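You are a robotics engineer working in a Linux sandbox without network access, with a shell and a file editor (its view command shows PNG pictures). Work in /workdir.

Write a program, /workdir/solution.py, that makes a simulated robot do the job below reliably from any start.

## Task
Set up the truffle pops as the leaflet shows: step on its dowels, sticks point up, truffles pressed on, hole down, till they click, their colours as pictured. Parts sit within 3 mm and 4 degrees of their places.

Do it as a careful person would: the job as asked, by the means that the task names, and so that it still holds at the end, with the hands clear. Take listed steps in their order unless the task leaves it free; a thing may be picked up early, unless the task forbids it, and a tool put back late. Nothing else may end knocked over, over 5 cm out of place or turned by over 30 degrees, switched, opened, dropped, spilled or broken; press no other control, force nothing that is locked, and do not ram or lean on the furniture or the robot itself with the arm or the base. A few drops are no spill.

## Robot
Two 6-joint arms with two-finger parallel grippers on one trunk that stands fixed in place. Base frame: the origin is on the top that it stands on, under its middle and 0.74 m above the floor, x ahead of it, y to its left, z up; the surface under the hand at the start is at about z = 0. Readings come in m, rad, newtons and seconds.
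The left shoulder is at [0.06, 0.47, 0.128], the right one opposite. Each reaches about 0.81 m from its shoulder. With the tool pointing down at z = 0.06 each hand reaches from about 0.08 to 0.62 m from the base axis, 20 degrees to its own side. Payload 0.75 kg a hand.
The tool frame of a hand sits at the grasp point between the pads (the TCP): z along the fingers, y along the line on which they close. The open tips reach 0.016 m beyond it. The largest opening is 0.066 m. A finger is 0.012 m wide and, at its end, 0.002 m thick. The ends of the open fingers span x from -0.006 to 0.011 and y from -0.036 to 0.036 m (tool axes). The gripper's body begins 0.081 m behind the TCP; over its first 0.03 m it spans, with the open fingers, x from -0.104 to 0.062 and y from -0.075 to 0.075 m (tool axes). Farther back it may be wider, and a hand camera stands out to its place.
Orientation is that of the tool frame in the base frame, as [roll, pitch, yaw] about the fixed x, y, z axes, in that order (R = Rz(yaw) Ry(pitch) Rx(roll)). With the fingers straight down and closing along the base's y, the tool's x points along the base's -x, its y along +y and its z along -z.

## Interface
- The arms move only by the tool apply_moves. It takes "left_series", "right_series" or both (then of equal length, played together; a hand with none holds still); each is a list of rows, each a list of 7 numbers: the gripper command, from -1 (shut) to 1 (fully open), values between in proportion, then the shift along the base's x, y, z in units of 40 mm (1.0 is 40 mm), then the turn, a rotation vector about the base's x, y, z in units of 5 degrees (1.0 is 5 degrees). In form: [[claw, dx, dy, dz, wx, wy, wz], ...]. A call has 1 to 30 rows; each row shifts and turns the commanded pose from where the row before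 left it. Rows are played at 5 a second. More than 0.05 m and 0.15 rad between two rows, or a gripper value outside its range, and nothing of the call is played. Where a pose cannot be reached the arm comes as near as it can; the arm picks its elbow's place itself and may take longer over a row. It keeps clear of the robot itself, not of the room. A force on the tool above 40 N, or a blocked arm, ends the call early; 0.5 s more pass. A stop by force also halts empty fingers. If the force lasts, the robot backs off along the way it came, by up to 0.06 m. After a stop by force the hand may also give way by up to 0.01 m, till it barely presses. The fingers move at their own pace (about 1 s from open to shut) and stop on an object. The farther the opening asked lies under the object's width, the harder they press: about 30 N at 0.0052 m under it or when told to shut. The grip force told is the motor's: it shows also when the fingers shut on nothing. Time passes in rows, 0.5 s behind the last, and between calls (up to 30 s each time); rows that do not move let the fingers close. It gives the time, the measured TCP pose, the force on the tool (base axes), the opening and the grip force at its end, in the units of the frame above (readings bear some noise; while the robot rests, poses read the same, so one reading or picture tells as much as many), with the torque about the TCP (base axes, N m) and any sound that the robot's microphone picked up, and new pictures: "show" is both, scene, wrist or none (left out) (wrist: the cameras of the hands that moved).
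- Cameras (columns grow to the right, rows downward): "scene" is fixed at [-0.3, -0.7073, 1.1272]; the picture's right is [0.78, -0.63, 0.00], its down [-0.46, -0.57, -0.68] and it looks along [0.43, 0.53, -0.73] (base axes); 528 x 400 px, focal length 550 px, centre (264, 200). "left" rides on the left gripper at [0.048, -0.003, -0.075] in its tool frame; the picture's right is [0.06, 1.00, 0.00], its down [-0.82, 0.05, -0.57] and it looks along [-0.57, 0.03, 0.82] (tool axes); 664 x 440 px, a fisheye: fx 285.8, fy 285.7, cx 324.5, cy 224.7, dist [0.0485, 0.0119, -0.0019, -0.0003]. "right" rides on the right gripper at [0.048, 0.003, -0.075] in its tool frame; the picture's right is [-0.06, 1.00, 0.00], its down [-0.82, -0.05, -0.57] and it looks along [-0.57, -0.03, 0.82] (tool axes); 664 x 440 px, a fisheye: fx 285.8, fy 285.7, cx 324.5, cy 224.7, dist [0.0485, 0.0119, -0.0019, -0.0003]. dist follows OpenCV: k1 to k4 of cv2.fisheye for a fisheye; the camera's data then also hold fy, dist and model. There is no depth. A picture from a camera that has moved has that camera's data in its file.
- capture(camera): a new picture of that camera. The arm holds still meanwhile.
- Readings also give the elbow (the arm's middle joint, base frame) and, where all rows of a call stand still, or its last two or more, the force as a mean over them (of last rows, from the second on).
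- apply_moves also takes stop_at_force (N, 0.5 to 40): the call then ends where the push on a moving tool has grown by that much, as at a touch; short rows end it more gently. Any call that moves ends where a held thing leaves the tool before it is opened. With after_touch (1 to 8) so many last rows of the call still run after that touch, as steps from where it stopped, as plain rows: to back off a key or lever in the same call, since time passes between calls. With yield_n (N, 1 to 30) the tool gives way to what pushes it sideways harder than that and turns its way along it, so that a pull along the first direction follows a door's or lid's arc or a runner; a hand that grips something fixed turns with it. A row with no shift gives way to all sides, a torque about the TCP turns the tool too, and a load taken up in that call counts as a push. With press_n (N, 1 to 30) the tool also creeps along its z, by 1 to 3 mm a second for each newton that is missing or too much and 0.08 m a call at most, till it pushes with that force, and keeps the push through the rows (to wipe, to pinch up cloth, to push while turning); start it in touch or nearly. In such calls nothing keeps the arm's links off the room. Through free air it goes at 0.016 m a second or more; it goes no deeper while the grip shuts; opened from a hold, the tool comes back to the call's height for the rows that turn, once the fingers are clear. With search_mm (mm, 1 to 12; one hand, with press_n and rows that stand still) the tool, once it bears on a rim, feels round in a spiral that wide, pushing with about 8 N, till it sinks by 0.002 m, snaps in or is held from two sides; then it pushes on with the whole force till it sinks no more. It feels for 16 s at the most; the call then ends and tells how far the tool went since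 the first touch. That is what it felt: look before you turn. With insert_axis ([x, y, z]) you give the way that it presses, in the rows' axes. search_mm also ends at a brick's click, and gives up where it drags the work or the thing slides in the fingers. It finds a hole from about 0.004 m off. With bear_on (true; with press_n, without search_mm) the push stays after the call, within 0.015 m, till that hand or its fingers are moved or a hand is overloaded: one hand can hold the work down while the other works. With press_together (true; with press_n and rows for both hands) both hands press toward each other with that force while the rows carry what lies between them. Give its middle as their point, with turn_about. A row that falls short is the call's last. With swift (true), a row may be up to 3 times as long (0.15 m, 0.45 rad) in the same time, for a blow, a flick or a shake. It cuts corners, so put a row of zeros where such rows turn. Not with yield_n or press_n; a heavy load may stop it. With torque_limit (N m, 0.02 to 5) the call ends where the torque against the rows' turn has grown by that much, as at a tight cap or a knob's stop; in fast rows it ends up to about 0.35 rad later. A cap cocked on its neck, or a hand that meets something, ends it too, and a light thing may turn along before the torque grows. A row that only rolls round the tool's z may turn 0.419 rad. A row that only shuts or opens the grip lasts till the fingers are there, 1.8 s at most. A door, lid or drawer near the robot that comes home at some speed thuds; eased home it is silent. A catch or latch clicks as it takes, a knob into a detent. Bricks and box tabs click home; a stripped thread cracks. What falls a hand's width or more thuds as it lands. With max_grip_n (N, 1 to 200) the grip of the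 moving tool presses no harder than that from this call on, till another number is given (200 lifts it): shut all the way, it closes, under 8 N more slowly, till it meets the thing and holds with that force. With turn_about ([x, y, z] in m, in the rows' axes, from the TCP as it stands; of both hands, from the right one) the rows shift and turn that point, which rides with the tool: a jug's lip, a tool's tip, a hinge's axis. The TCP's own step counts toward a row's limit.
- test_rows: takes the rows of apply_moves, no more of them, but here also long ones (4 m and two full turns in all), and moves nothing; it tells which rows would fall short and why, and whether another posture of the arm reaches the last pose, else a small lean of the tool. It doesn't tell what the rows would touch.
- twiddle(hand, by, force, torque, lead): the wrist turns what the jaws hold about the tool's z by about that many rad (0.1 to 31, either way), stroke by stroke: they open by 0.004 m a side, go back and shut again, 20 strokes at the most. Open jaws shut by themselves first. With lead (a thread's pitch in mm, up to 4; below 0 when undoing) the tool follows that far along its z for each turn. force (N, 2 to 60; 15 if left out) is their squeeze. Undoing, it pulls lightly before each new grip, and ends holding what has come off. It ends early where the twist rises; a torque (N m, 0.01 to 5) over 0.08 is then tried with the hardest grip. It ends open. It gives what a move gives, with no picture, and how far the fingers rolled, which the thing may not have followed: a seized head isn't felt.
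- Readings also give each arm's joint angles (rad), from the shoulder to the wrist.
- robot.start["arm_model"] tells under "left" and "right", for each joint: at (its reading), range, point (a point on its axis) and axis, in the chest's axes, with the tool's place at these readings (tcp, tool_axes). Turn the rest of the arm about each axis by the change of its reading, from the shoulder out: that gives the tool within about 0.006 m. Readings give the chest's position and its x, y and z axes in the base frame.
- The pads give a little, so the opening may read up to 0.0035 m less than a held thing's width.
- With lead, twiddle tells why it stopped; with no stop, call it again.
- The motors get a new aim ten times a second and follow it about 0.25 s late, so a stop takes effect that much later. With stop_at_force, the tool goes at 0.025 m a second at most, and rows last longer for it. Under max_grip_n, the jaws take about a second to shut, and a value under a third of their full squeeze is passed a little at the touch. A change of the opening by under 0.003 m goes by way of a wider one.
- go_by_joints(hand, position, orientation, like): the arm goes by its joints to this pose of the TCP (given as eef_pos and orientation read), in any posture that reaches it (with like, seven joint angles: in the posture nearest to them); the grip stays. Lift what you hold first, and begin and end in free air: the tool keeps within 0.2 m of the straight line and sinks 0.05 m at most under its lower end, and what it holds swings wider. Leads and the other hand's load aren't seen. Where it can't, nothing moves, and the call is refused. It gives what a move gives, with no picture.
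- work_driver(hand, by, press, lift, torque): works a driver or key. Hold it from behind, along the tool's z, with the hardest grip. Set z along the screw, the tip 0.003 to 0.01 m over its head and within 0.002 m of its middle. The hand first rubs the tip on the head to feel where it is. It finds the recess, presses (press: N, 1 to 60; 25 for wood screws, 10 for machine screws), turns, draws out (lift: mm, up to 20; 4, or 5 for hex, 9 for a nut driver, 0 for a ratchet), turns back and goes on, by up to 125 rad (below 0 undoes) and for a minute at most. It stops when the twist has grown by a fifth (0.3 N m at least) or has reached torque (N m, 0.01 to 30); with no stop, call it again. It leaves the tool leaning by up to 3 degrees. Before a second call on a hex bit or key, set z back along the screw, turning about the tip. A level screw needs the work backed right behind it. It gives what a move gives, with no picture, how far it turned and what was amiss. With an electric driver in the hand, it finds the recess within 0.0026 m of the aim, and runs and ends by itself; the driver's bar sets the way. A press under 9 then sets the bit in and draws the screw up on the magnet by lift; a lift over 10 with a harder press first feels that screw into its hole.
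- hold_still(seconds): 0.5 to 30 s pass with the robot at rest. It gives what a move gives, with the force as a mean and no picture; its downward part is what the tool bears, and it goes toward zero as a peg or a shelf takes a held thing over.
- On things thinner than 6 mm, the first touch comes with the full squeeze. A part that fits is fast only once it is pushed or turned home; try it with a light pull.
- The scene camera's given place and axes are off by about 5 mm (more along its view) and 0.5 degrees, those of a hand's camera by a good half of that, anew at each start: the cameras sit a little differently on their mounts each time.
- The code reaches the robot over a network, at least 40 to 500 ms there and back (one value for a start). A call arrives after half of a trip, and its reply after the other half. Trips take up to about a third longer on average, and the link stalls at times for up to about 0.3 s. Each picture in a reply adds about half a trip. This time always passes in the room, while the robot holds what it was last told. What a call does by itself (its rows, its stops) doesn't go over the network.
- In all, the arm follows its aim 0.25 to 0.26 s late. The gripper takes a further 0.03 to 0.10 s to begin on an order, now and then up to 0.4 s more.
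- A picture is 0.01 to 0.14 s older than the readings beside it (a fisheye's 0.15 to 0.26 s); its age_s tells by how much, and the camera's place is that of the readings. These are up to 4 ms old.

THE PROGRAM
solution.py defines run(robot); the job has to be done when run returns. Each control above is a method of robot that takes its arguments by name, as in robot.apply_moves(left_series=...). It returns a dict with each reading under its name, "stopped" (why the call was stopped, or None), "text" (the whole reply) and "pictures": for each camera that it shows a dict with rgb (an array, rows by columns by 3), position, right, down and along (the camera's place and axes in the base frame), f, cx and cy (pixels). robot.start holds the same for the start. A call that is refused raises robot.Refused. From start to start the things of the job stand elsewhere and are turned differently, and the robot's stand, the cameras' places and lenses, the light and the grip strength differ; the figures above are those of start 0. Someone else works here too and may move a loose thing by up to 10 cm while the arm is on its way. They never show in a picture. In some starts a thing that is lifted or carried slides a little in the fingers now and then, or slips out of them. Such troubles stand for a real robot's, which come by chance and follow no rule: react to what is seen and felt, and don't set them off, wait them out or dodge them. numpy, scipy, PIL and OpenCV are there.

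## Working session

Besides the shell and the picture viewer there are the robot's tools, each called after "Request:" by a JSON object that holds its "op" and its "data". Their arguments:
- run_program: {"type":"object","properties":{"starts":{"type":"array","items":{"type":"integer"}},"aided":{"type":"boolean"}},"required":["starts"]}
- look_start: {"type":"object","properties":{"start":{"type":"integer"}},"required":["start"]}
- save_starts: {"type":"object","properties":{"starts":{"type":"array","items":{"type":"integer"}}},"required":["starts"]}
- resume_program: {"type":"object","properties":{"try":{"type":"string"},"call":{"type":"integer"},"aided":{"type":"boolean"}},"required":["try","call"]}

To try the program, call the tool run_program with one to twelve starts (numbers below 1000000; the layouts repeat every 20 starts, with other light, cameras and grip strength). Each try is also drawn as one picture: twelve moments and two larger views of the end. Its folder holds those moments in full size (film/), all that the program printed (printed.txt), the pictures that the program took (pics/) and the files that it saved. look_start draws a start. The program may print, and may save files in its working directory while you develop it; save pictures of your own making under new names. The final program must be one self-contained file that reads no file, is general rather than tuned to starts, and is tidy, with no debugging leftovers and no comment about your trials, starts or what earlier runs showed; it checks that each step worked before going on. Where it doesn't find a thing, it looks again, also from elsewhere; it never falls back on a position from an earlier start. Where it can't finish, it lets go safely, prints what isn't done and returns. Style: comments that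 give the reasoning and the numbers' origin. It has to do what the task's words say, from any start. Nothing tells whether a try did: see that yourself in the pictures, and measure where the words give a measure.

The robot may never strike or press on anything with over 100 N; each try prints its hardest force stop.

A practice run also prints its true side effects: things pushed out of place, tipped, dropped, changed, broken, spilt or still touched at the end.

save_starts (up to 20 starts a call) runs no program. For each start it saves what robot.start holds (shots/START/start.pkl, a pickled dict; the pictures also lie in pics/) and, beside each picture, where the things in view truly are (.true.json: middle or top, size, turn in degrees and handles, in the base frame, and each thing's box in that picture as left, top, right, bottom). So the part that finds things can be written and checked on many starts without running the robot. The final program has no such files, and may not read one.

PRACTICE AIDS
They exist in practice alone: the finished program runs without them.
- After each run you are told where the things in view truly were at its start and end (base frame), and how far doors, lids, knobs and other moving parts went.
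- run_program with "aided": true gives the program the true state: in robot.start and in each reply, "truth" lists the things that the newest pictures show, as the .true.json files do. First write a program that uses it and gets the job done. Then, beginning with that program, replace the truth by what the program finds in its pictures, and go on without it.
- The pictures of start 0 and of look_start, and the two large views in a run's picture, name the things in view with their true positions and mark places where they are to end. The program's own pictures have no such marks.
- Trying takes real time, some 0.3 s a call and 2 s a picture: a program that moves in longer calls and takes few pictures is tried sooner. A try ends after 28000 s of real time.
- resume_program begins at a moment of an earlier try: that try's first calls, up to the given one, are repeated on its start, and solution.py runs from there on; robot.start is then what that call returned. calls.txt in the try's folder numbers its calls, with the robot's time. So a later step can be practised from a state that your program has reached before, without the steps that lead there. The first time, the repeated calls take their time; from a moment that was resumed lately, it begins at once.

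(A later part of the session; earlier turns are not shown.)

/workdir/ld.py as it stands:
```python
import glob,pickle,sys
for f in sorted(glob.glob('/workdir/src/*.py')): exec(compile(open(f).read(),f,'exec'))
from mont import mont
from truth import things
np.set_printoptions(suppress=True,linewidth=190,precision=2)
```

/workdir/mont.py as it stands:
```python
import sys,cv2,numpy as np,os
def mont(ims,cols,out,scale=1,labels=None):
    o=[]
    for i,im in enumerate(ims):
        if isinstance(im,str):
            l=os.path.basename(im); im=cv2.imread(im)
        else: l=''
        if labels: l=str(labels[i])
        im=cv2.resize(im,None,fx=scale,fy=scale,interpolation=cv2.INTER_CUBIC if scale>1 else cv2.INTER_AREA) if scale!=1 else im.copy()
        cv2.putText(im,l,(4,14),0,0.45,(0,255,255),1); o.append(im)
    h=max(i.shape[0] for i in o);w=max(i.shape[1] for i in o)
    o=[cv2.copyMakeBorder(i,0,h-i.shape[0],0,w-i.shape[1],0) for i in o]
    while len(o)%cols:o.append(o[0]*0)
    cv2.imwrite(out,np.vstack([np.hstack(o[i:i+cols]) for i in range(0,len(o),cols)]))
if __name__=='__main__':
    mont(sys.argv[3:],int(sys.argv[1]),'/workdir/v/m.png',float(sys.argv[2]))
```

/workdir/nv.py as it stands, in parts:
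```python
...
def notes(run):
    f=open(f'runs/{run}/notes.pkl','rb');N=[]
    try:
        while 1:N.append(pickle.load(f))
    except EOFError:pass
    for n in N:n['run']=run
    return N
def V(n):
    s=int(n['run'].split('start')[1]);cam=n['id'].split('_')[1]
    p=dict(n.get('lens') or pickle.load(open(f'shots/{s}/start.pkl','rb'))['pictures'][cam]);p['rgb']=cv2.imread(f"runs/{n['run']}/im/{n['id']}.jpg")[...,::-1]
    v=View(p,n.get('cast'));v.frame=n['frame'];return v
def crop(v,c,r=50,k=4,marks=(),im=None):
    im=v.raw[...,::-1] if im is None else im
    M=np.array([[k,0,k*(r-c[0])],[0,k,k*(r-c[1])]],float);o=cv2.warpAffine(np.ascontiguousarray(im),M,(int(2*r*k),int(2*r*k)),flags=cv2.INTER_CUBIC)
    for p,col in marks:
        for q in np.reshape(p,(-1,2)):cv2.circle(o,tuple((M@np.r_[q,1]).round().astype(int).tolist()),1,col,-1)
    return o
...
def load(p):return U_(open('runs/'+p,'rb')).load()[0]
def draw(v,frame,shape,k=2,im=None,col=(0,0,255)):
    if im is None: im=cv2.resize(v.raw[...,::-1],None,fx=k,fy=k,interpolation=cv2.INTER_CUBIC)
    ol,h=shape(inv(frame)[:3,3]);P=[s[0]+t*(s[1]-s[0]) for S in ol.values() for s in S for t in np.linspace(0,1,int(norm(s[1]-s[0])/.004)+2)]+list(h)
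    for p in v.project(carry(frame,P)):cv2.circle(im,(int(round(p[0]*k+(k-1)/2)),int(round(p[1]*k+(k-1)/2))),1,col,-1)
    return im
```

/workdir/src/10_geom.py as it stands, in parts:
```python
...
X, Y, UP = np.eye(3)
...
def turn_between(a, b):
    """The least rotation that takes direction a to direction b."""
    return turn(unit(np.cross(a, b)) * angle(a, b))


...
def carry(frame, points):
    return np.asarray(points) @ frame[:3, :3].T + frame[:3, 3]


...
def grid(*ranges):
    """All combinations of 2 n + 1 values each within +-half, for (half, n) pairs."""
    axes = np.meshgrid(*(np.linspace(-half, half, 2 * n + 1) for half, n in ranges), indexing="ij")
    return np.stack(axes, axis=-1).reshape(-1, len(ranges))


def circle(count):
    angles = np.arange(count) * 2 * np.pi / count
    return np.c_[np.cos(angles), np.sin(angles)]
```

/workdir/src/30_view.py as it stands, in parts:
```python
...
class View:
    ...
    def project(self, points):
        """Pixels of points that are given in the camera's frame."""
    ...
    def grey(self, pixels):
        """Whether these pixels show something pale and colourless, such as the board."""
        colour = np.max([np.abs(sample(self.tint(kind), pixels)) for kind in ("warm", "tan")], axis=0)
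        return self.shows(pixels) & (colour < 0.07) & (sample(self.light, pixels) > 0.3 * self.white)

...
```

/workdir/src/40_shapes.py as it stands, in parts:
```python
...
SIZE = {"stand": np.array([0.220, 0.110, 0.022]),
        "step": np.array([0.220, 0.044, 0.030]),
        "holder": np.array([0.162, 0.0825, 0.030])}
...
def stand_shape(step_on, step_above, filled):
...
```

Request:
{"op": "run_program", "data": {"starts": [4,10], "aided": true}}

```text
start 4: the program ran to its end; ended at 190 s after 120 calls; force stops 0; side effects: none; picture: runs/012_start4/film.png
truly, at the start (base frame, m): pop stand middle [0.236, 0.004, 0.034], turned -89.0 degrees; upper step middle [0.432, 0.039, 0.029], turned 96.0 degrees; pop stick middle [0.292, 0.308, 0.07], turned -89.0 degrees; pop stick middle [0.292, 0.266, 0.07], turned -89.0 degrees; pop stick middle [0.293, 0.224, 0.07], turned -89.0 degrees; pop stick middle [0.293, 0.182, 0.07], turned -89.0 degrees; pop stick middle [0.342, 0.308, 0.07], turned -89.0 degrees; pop stick middle [0.342, 0.266, 0.07], turned -89.0 degrees; pop stick middle [0.343, 0.224, 0.07], turned -89.0 degrees; pop stick middle [0.343, 0.182, 0.07], turned -89.0 degrees; raspberry truffle middle [0.209, -0.363, 0.029], turned 103.0 degrees; cocoa truffle middle [0.417, -0.369, 0.03], turned 133.0 degrees; almond truffle middle [0.282, -0.285, 0.033], turned -44.0 degrees; raspberry truffle middle [0.139, 0.01, 0.029], turned -68.0 degrees; almond truffle middle [0.381, -0.508, 0.015], turned -158.0 degrees; raspberry truffle middle [0.469, -0.244, 0.029], turned 101.0 degrees
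truly, at the end (base frame, m): pop stand middle [0.236, 0.004, 0.034], turned -89.0 degrees; upper step middle [0.432, 0.039, 0.029], turned 96.0 degrees; pop stick middle [0.292, 0.308, 0.07], turned -89.0 degrees; pop stick middle [0.292, 0.266, 0.07], turned -89.0 degrees; pop stick middle [0.293, 0.224, 0.07], turned -89.0 degrees; pop stick middle [0.293, 0.182, 0.07], turned -89.0 degrees; pop stick middle [0.342, 0.308, 0.07], turned -89.0 degrees; pop stick middle [0.342, 0.266, 0.07], turned -89.0 degrees; pop stick middle [0.343, 0.224, 0.07], turned -89.0 degrees; pop stick middle [0.343, 0.182, 0.07], turned -89.0 degrees; raspberry truffle middle [0.209, -0.363, 0.029], turned 103.0 degrees; cocoa truffle middle [0.417, -0.369, 0.03], turned 133.0 degrees; almond truffle middle [0.282, -0.285, 0.033], turned -44.0 degrees; raspberry truffle middle [0.139, 0.01, 0.029], turned -68.0 degrees; almond truffle middle [0.381, -0.508, 0.015], turned -158.0 degrees; raspberry truffle middle [0.469, -0.244, 0.029], turned 101.0 degrees

start 10: the program ran to its end; ended at 190 s after 120 calls; force stops 0; side effects: none; picture: runs/012_start10/film.png
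truly, at the start (base frame, m): pop stand middle [0.228, -0.041, 0.033], turned -1.0 degrees; upper step middle [0.435, 0.018, 0.029], turned -90.0 degrees; pop stick middle [0.356, 0.321, 0.07], turned -90.0 degrees; pop stick middle [0.356, 0.279, 0.07], turned -90.0 degrees; pop stick middle [0.355, 0.237, 0.07], turned -90.0 degrees; pop stick middle [0.355, 0.195, 0.07], turned -90.0 degrees; pop stick middle [0.406, 0.321, 0.07], turned -90.0 degrees; pop stick middle [0.406, 0.279, 0.07], turned -90.0 degrees; pop stick middle [0.405, 0.237, 0.07], turned -90.0 degrees; pop stick middle [0.405, 0.195, 0.07], turned -90.0 degrees; raspberry truffle middle [0.229, 0.15, 0.029], turned -41.0 degrees; cocoa truffle middle [0.391, -0.264, 0.033], turned 61.0 degrees; almond truffle middle [0.325, -0.431, 0.015], turned -21.0 degrees; raspberry truffle middle [0.492, -0.392, 0.029], turned 4.0 degrees; almond truffle middle [0.286, -0.311, 0.029], turned -7.0 degrees; raspberry truffle middle [0.373, -0.431, 0.015], turned 141.0 degrees
truly, at the end (base frame, m): pop stand middle [0.228, -0.041, 0.033], turned -1.0 degrees; upper step middle [0.435, 0.018, 0.029], turned -90.0 degrees; pop stick middle [0.356, 0.321, 0.07], turned -90.0 degrees; pop stick middle [0.356, 0.279, 0.07], turned -90.0 degrees; pop stick middle [0.355, 0.237, 0.07], turned -90.0 degrees; pop stick middle [0.355, 0.195, 0.07], turned -90.0 degrees; pop stick middle [0.406, 0.321, 0.07], turned -90.0 degrees; pop stick middle [0.406, 0.279, 0.07], turned -90.0 degrees; pop stick middle [0.405, 0.237, 0.07], turned -90.0 degrees; pop stick middle [0.405, 0.195, 0.07], turned -90.0 degrees; raspberry truffle middle [0.229, 0.15, 0.029], turned -41.0 degrees; cocoa truffle middle [0.391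, -0.264, 0.033], turned 61.0 degrees; almond truffle middle [0.325, -0.431, 0.015], turned -21.0 degrees; raspberry truffle middle [0.492, -0.392, 0.029], turned 4.0 degrees; almond truffle middle [0.286, -0.311, 0.029], turned -7.0 degrees; raspberry truffle middle [0.373, -0.431, 0.015], turned 141.0 degrees
```

```bash
cd /workdir && cat runs/012_start*/log.txt | cut -c1-170
```

```text
[5 10] tiny [ 0.7  4.2 -2.1 -6.2  1.1  6.7] [ 0.3 -1.4 -1.3]
[6 11] tiny [ 0.7  3.9 -2.  -6.   1.3  4.7] [ 0.2 -1.3 -1.2]
[7 12] tiny [ 0.7  3.9 -2.  -6.   1.3  4.7] [ 0.2 -1.3 -1.2]
[8 13] tiny [ 0.7  3.9 -2.3 -6.   1.6  4.7] [ 0.2 -1.3 -1.1]
[9 14] tiny [ 0.8  3.6 -1.9 -6.   1.5  4.8] [ 0.1 -1.3 -1.1]
[10 15] tiny [ 0.8  3.6 -2.2 -6.   1.8  4.8] [ 0.1 -1.3 -1. ]
[11 17] tiny10 [ 0.9  2.8 -2.7 -6.   3.1  4.8] [-0.1 -1.2 -0.5]
[12 20] tiny10 [ 1.   2.4 -2.5 -6.   3.3  4.9] [-0.2 -1.2 -0.4]
[13 23] tiny10 [ 1.1  0.7 -0.5 -6.   1.1  5.1] [-0.2 -1.1 -0.2]
[14 25] tiny10 [ 1.2  0.4 -0.7 -6.   1.6  5.2] [-0.2 -1.1  0. ]
[15 26] small0 [ 1.1  0.4 -0.7 -5.9  1.6  3.1] [-0.2 -1.1  0. ]
[16 28] small0 [ 1.   1.9 -2.8 -6.9  6.2  3.1] [-0.9 -1.4 -0. ]
[17 29] small0 [ 0.9  2.2 -3.6 -6.9  6.6  2.9] [-0.8 -1.5  0.1]
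[18 30] small0 [ 0.9  0.7 -2.1 -6.8  4.5  2.9] [-0.7 -1.5  0.2]
[18 30] dq per 10mm [  0.   -0.1  33.5   0.  -33.4  -0. ]
[34 54] keep mean [-0.1 -1.4  1.8] sd [0.5 0.7 0.5] then drift [-0.   0.2 -0.5] sd drift [0.5 0.3 0.7] sd F [0.5 0.7 0.7]
[50 80] half mean [ 1.2 -0.9  0.9] sd [0.8 0.4 0.6] then drift [ 0.3  0.7 -0.7] sd drift [0.8 0.9 1.1] sd F [0.5 0.8 0.9]
[53 85] dq per 10mm [  0.   -1.4  35.7   0.  -34.3  -0. ]
[69 108] keep mean [-0.3 -0.7  1.2] sd [0.5 0.2 1.1] then drift [-0.   0.2  0.2] sd drift [0.5 0.2 1.1] sd F [0.3 0.3 0.6]
[85 135] half mean [-0.6  0.   1.3] sd [0.3 1.2 1.2] then drift [-0.3  0.5  0.5] sd drift [0.4 0.7 0.7] sd F [0.5 0.8 1.2]
[88 140] dq per 10mm [  0.    4.5  28.9   1.2 -33.2  -4.7]
[104 164] keep mean [ 0.4  0.6 -0.1] sd [0.5 0.4 0.4] then drift [-0.1  0.   0.1] sd drift [0.6 0.2 0.4] sd F [0.6 0.3 0.4]
[120 190] half mean [ 0.9  0.7 -0.7] sd [1.  0.6 0.6] then drift [0.9 0.2 0.6] sd drift [0.9 0.4 0.8] sd F [0.6 0.7 0.4]
[5 10] tiny [ 5.6  4.5  1.7 -7.  -1.   4.6] [-0.2  0.6 -2.5]
[6 11] tiny [ 5.4  4.3  1.7 -7.  -0.7  4.4] [-0.3  0.5 -2.4]
[7 12] tiny [ 5.4  4.3  1.3 -7.  -0.4  4.4] [-0.3  0.5 -2.3]
[8 13] tiny [ 5.3  4.6  0.6 -7.   0.1  4.3] [-0.2  0.5 -2.2]
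[9 14] tiny [ 5.1  4.4  0.8 -7.  -0.   4.1] [-0.2  0.4 -2.2]
[10 14] tiny [ 5.   3.   2.7 -7.  -2.5  4.1] [-0.1  0.4 -2.2]
[11 17] tiny10 [ 4.6  3.4  1.1 -6.9 -1.3  3.7] [ 0.   0.2 -1.9]
[12 20] tiny10 [ 4.4  3.2  0.7 -6.9 -0.7  3.5] [-0.   0.1 -1.7]
[13 22] tiny10 [ 4.3  2.8  0.7 -6.9 -1.3  3.4] [ 0.1  0.1 -1.5]
[14 25] tiny10 [ 4.2  3.1 -0.4 -6.9 -0.5  3.3] [ 0.2  0.  -1.3]
[15 26] small0 [ 4.2  3.9 -1.6 -6.9 -0.1  3.2] [ 0.5 -0.  -1.3]
[16 28] small0 [ 4.1  3.4 -1.2 -6.9  0.   3.1] [ 0.3 -0.  -1.2]
[17 29] small0 [ 4.1  3.4 -1.6 -6.9  0.3  3.1] [ 0.3 -0.  -1.1]
[18 30] small0 [ 3.9  3.2 -1.6 -6.8  0.6  2.9] [ 0.3 -0.1 -1. ]
[18 30] dq per 10mm [  0.   -0.2  33.6   0.  -33.4  -0. ]
[34 54] keep mean [ 0.6 -1.1  0.3] sd [0.7 0.7 0.8] then drift [0.1 0.  0. ] sd drift [0.7 0.1 0.9] sd F [0.5 0.6 0.4]
[50 80] half mean [ 1.3 -0.4  0. ] sd [0.9 0.5 0.5] then drift [ 0.9  0.2 -0.3] sd drift [0.8 0.4 0.8] sd F [0.5 0.4 0.6]
[53 85] dq per 10mm [  0.   -1.5  35.8   0.  -34.3  -0. ]
[69 108] keep mean [-1.1  1.7 -3.6] sd [0.3 0.5 0.9] then drift [-0.3  0.2 -0.1] sd drift [0.6 0.1 1.1] sd F [0.5 0.5 0.7]
[85 135] half mean [-0.9  1.6 -2.5] sd [0.6 0.5 1.7] then drift [-0.8  0.1 -0.3] sd drift [0.4 0.2 0.7] sd F [0.4 0.5 1.9]
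[88 140] dq per 10mm [  0.    4.5  29.    1.2 -33.2  -4.7]
[104 163] keep mean [0.1 0.5 2.3] sd [0.6 0.6 0.6] then drift [0.3 0.1 0. ] sd drift [0.4 0.4 0.6] sd F [0.5 0.4 0.5]
[120 190] half mean [1.2 0.2 1.8] sd [0.8 0.7 0.4] then drift [0.4 0.1 0.4] sd drift [0.7 0.4 0.4] sd F [0.5 0.6 0.3]
```

```bash
cd /workdir && cat > vl.py <<'E'
from nv import *
run=sys.argv[1];ids=[int(a) for a in sys.argv[2:]]
O=[]
for n in notes(run):
    if n['tag']=='load' and int(n['id'][:4]) in ids:
        v=V(n);mk=[]
        for T,c in((n['T'],(0,0,255)),(n['T0'],(0,255,0))):
            if n['kind']=='stick':mk.append((v.project(carry(T,[[0,0,0],[0,0,.1],[0,.004,0],[0,-.004,0],[0,.004,.1],[0,-.004,.1]])),c))
            else:mk.append((v.project(T[:3,3]+np.c_[circle(24)*.0162,np.zeros(24)]@turn_between(UP,T[:3,3]).T),c))
        o=crop(v,(325,190),110,2.2,mk);cv2.putText(o,n['id'],(3,14),0,.5,(0,255,255));O.append(o[:,90:-90] if n['kind']=='stick' else o)
cv2.imwrite('v/m.png',np.hstack(O))
E
python3 vl.py 010_start4 46 93 152 155 156; cp v/m.png v/a.png; python3 - <<'E'
from nv import *
O=[]
for n in notes('010_start4'):
    if n['tag']=='sight' and n['id'][:4] in('0248','0336'):
        v=V(n);p=v.project(carry(n['T'],grid((1, 10), (1, 3), (0, 0)) * (SIZE['stand'] / 2 - 0.003)));g=v.grey(p)
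        im=v.raw[...,::-1].copy()
        for q,b in zip(p,g):cv2.circle(im,tuple(q.round().astype(int).tolist()),2 if b else 1,(0,0,255) if b else (0,255,0),-1)
        O.append(im)
n=notes('010_start9')[0];v=V(n);O.append(draw(v,n['T'],stand_shape(0,0,()),1))
cv2.imwrite('v/b.png',np.hstack(O[1:]))
E
```

```text
(no output)
```

View /workdir/v/a.png

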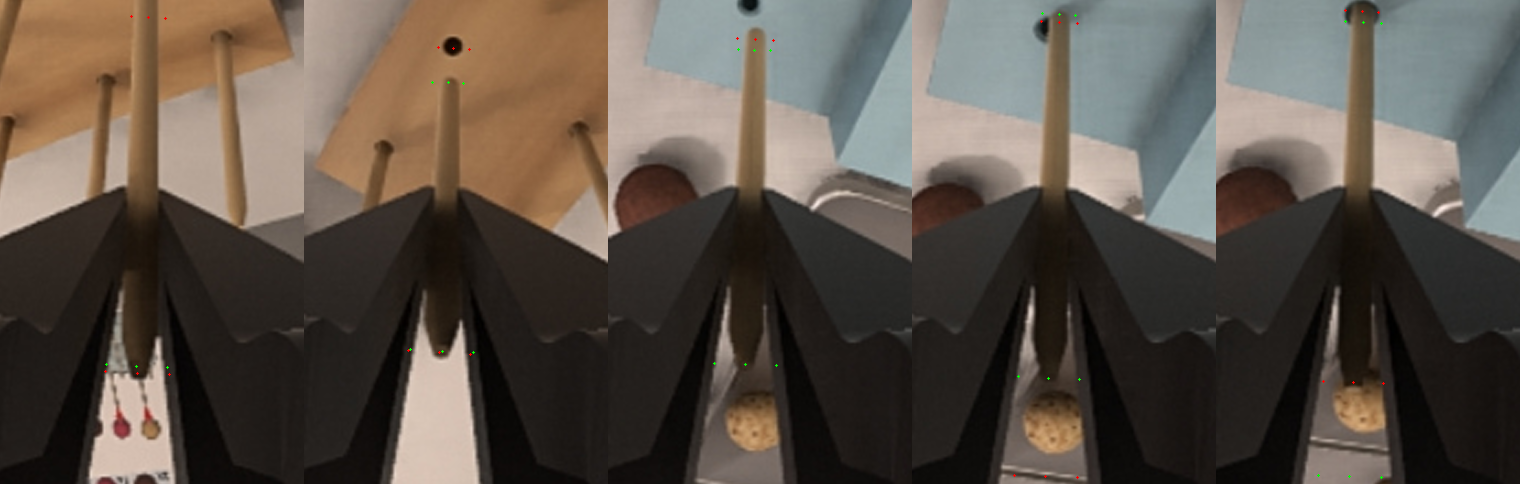

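View /workdir/v/b.png

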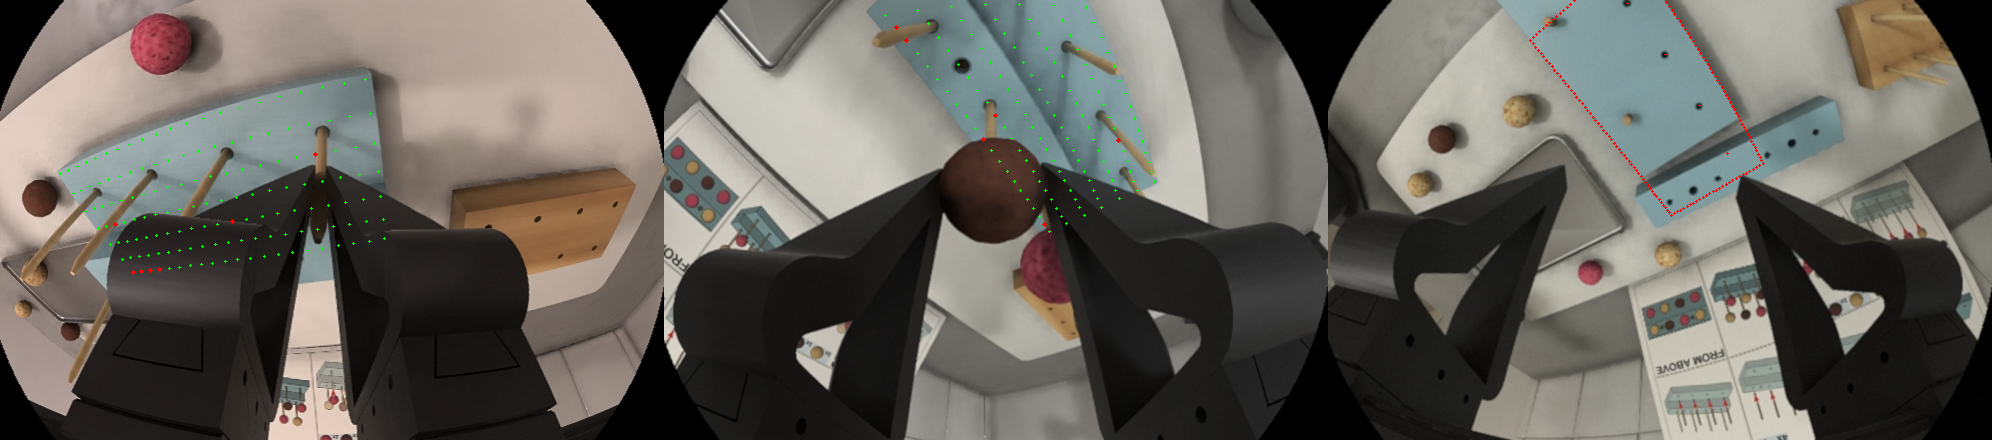

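View /workdir/runs/010_start4/film.png

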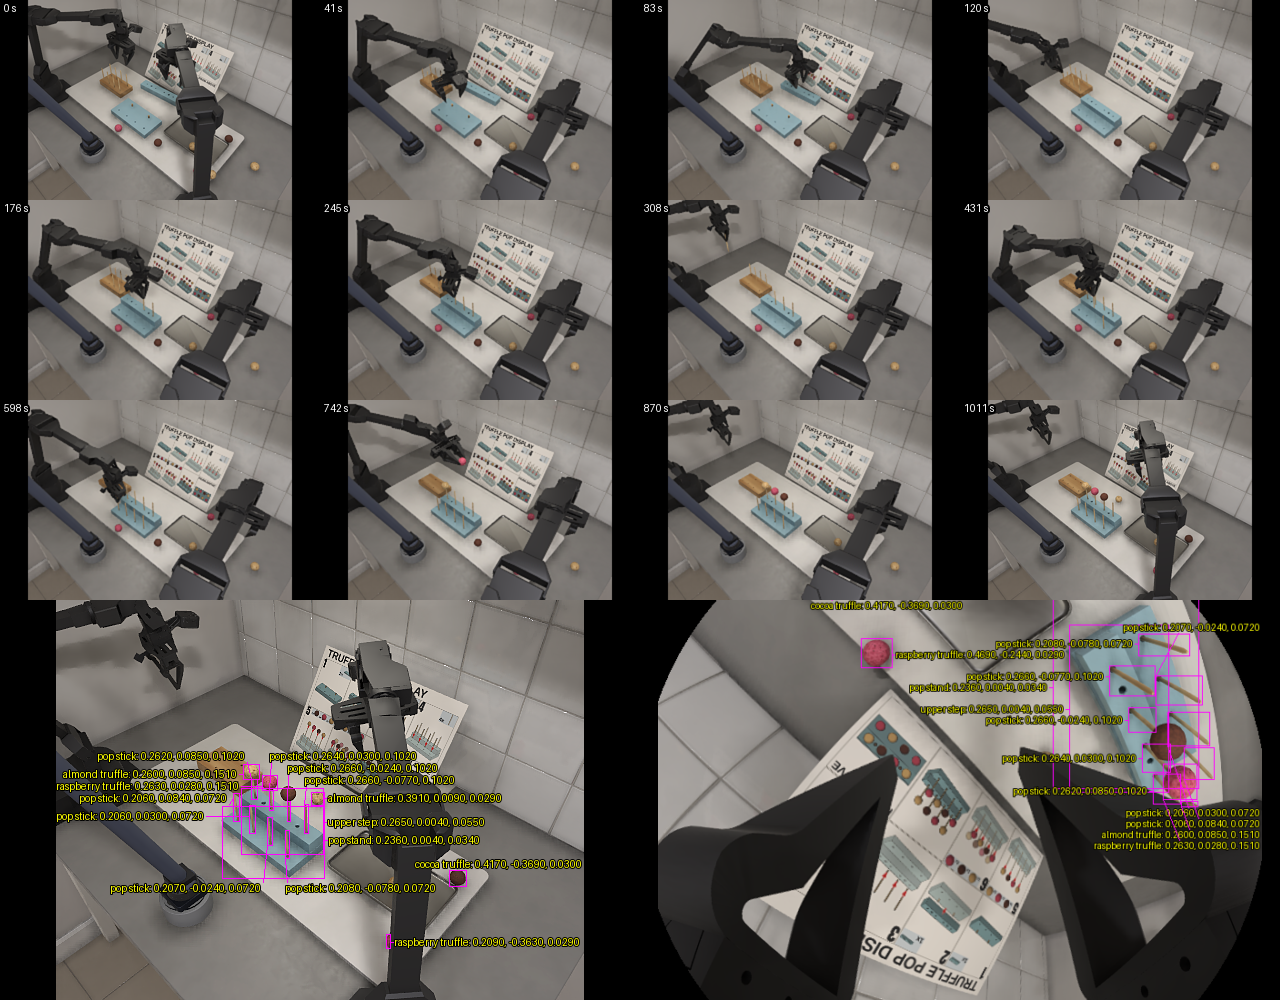

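```bash
cd /workdir && ls runs/010_start4/ runs/010_start4/film; du -sh runs/010_start4 runs; df -h . | tail -1; python3 mont.py 4 0.7 runs/010_start4/im/034[57]_right.jpg runs/010_start4/im/035[3-8]_*.jpg; python3 -c "
import pickle
m=pickle.load(open('shots/4/start.pkl','rb'))['arm_model']['right'];print(m['range'])"
```

```text
runs/010_start4/:
calls.txt
ck
film
film.png
im
log.txt
notes.pkl
pics
printed.txt
solution.py

runs/010_start4/film:
00_0s.png
01_41s.png
02_83s.png
03_120s.png
04_176s.png
05_245s.png
06_308s.png
07_431s.png
08_598s.png
09_742s.png
10_870s.png
11_1011s.png
122M	runs/010_start4
397M	runs
/dev/vda        252G  2.0G   80G   3% /
[[-3.05433, 3.05433], [-1.81514, 1.22173], [0.0, 0.0], [0.03491, 3.10669], [-3.05433, 3.05433], [-1.8326, 2.19911], [-3.05433, 3.05433]]
```

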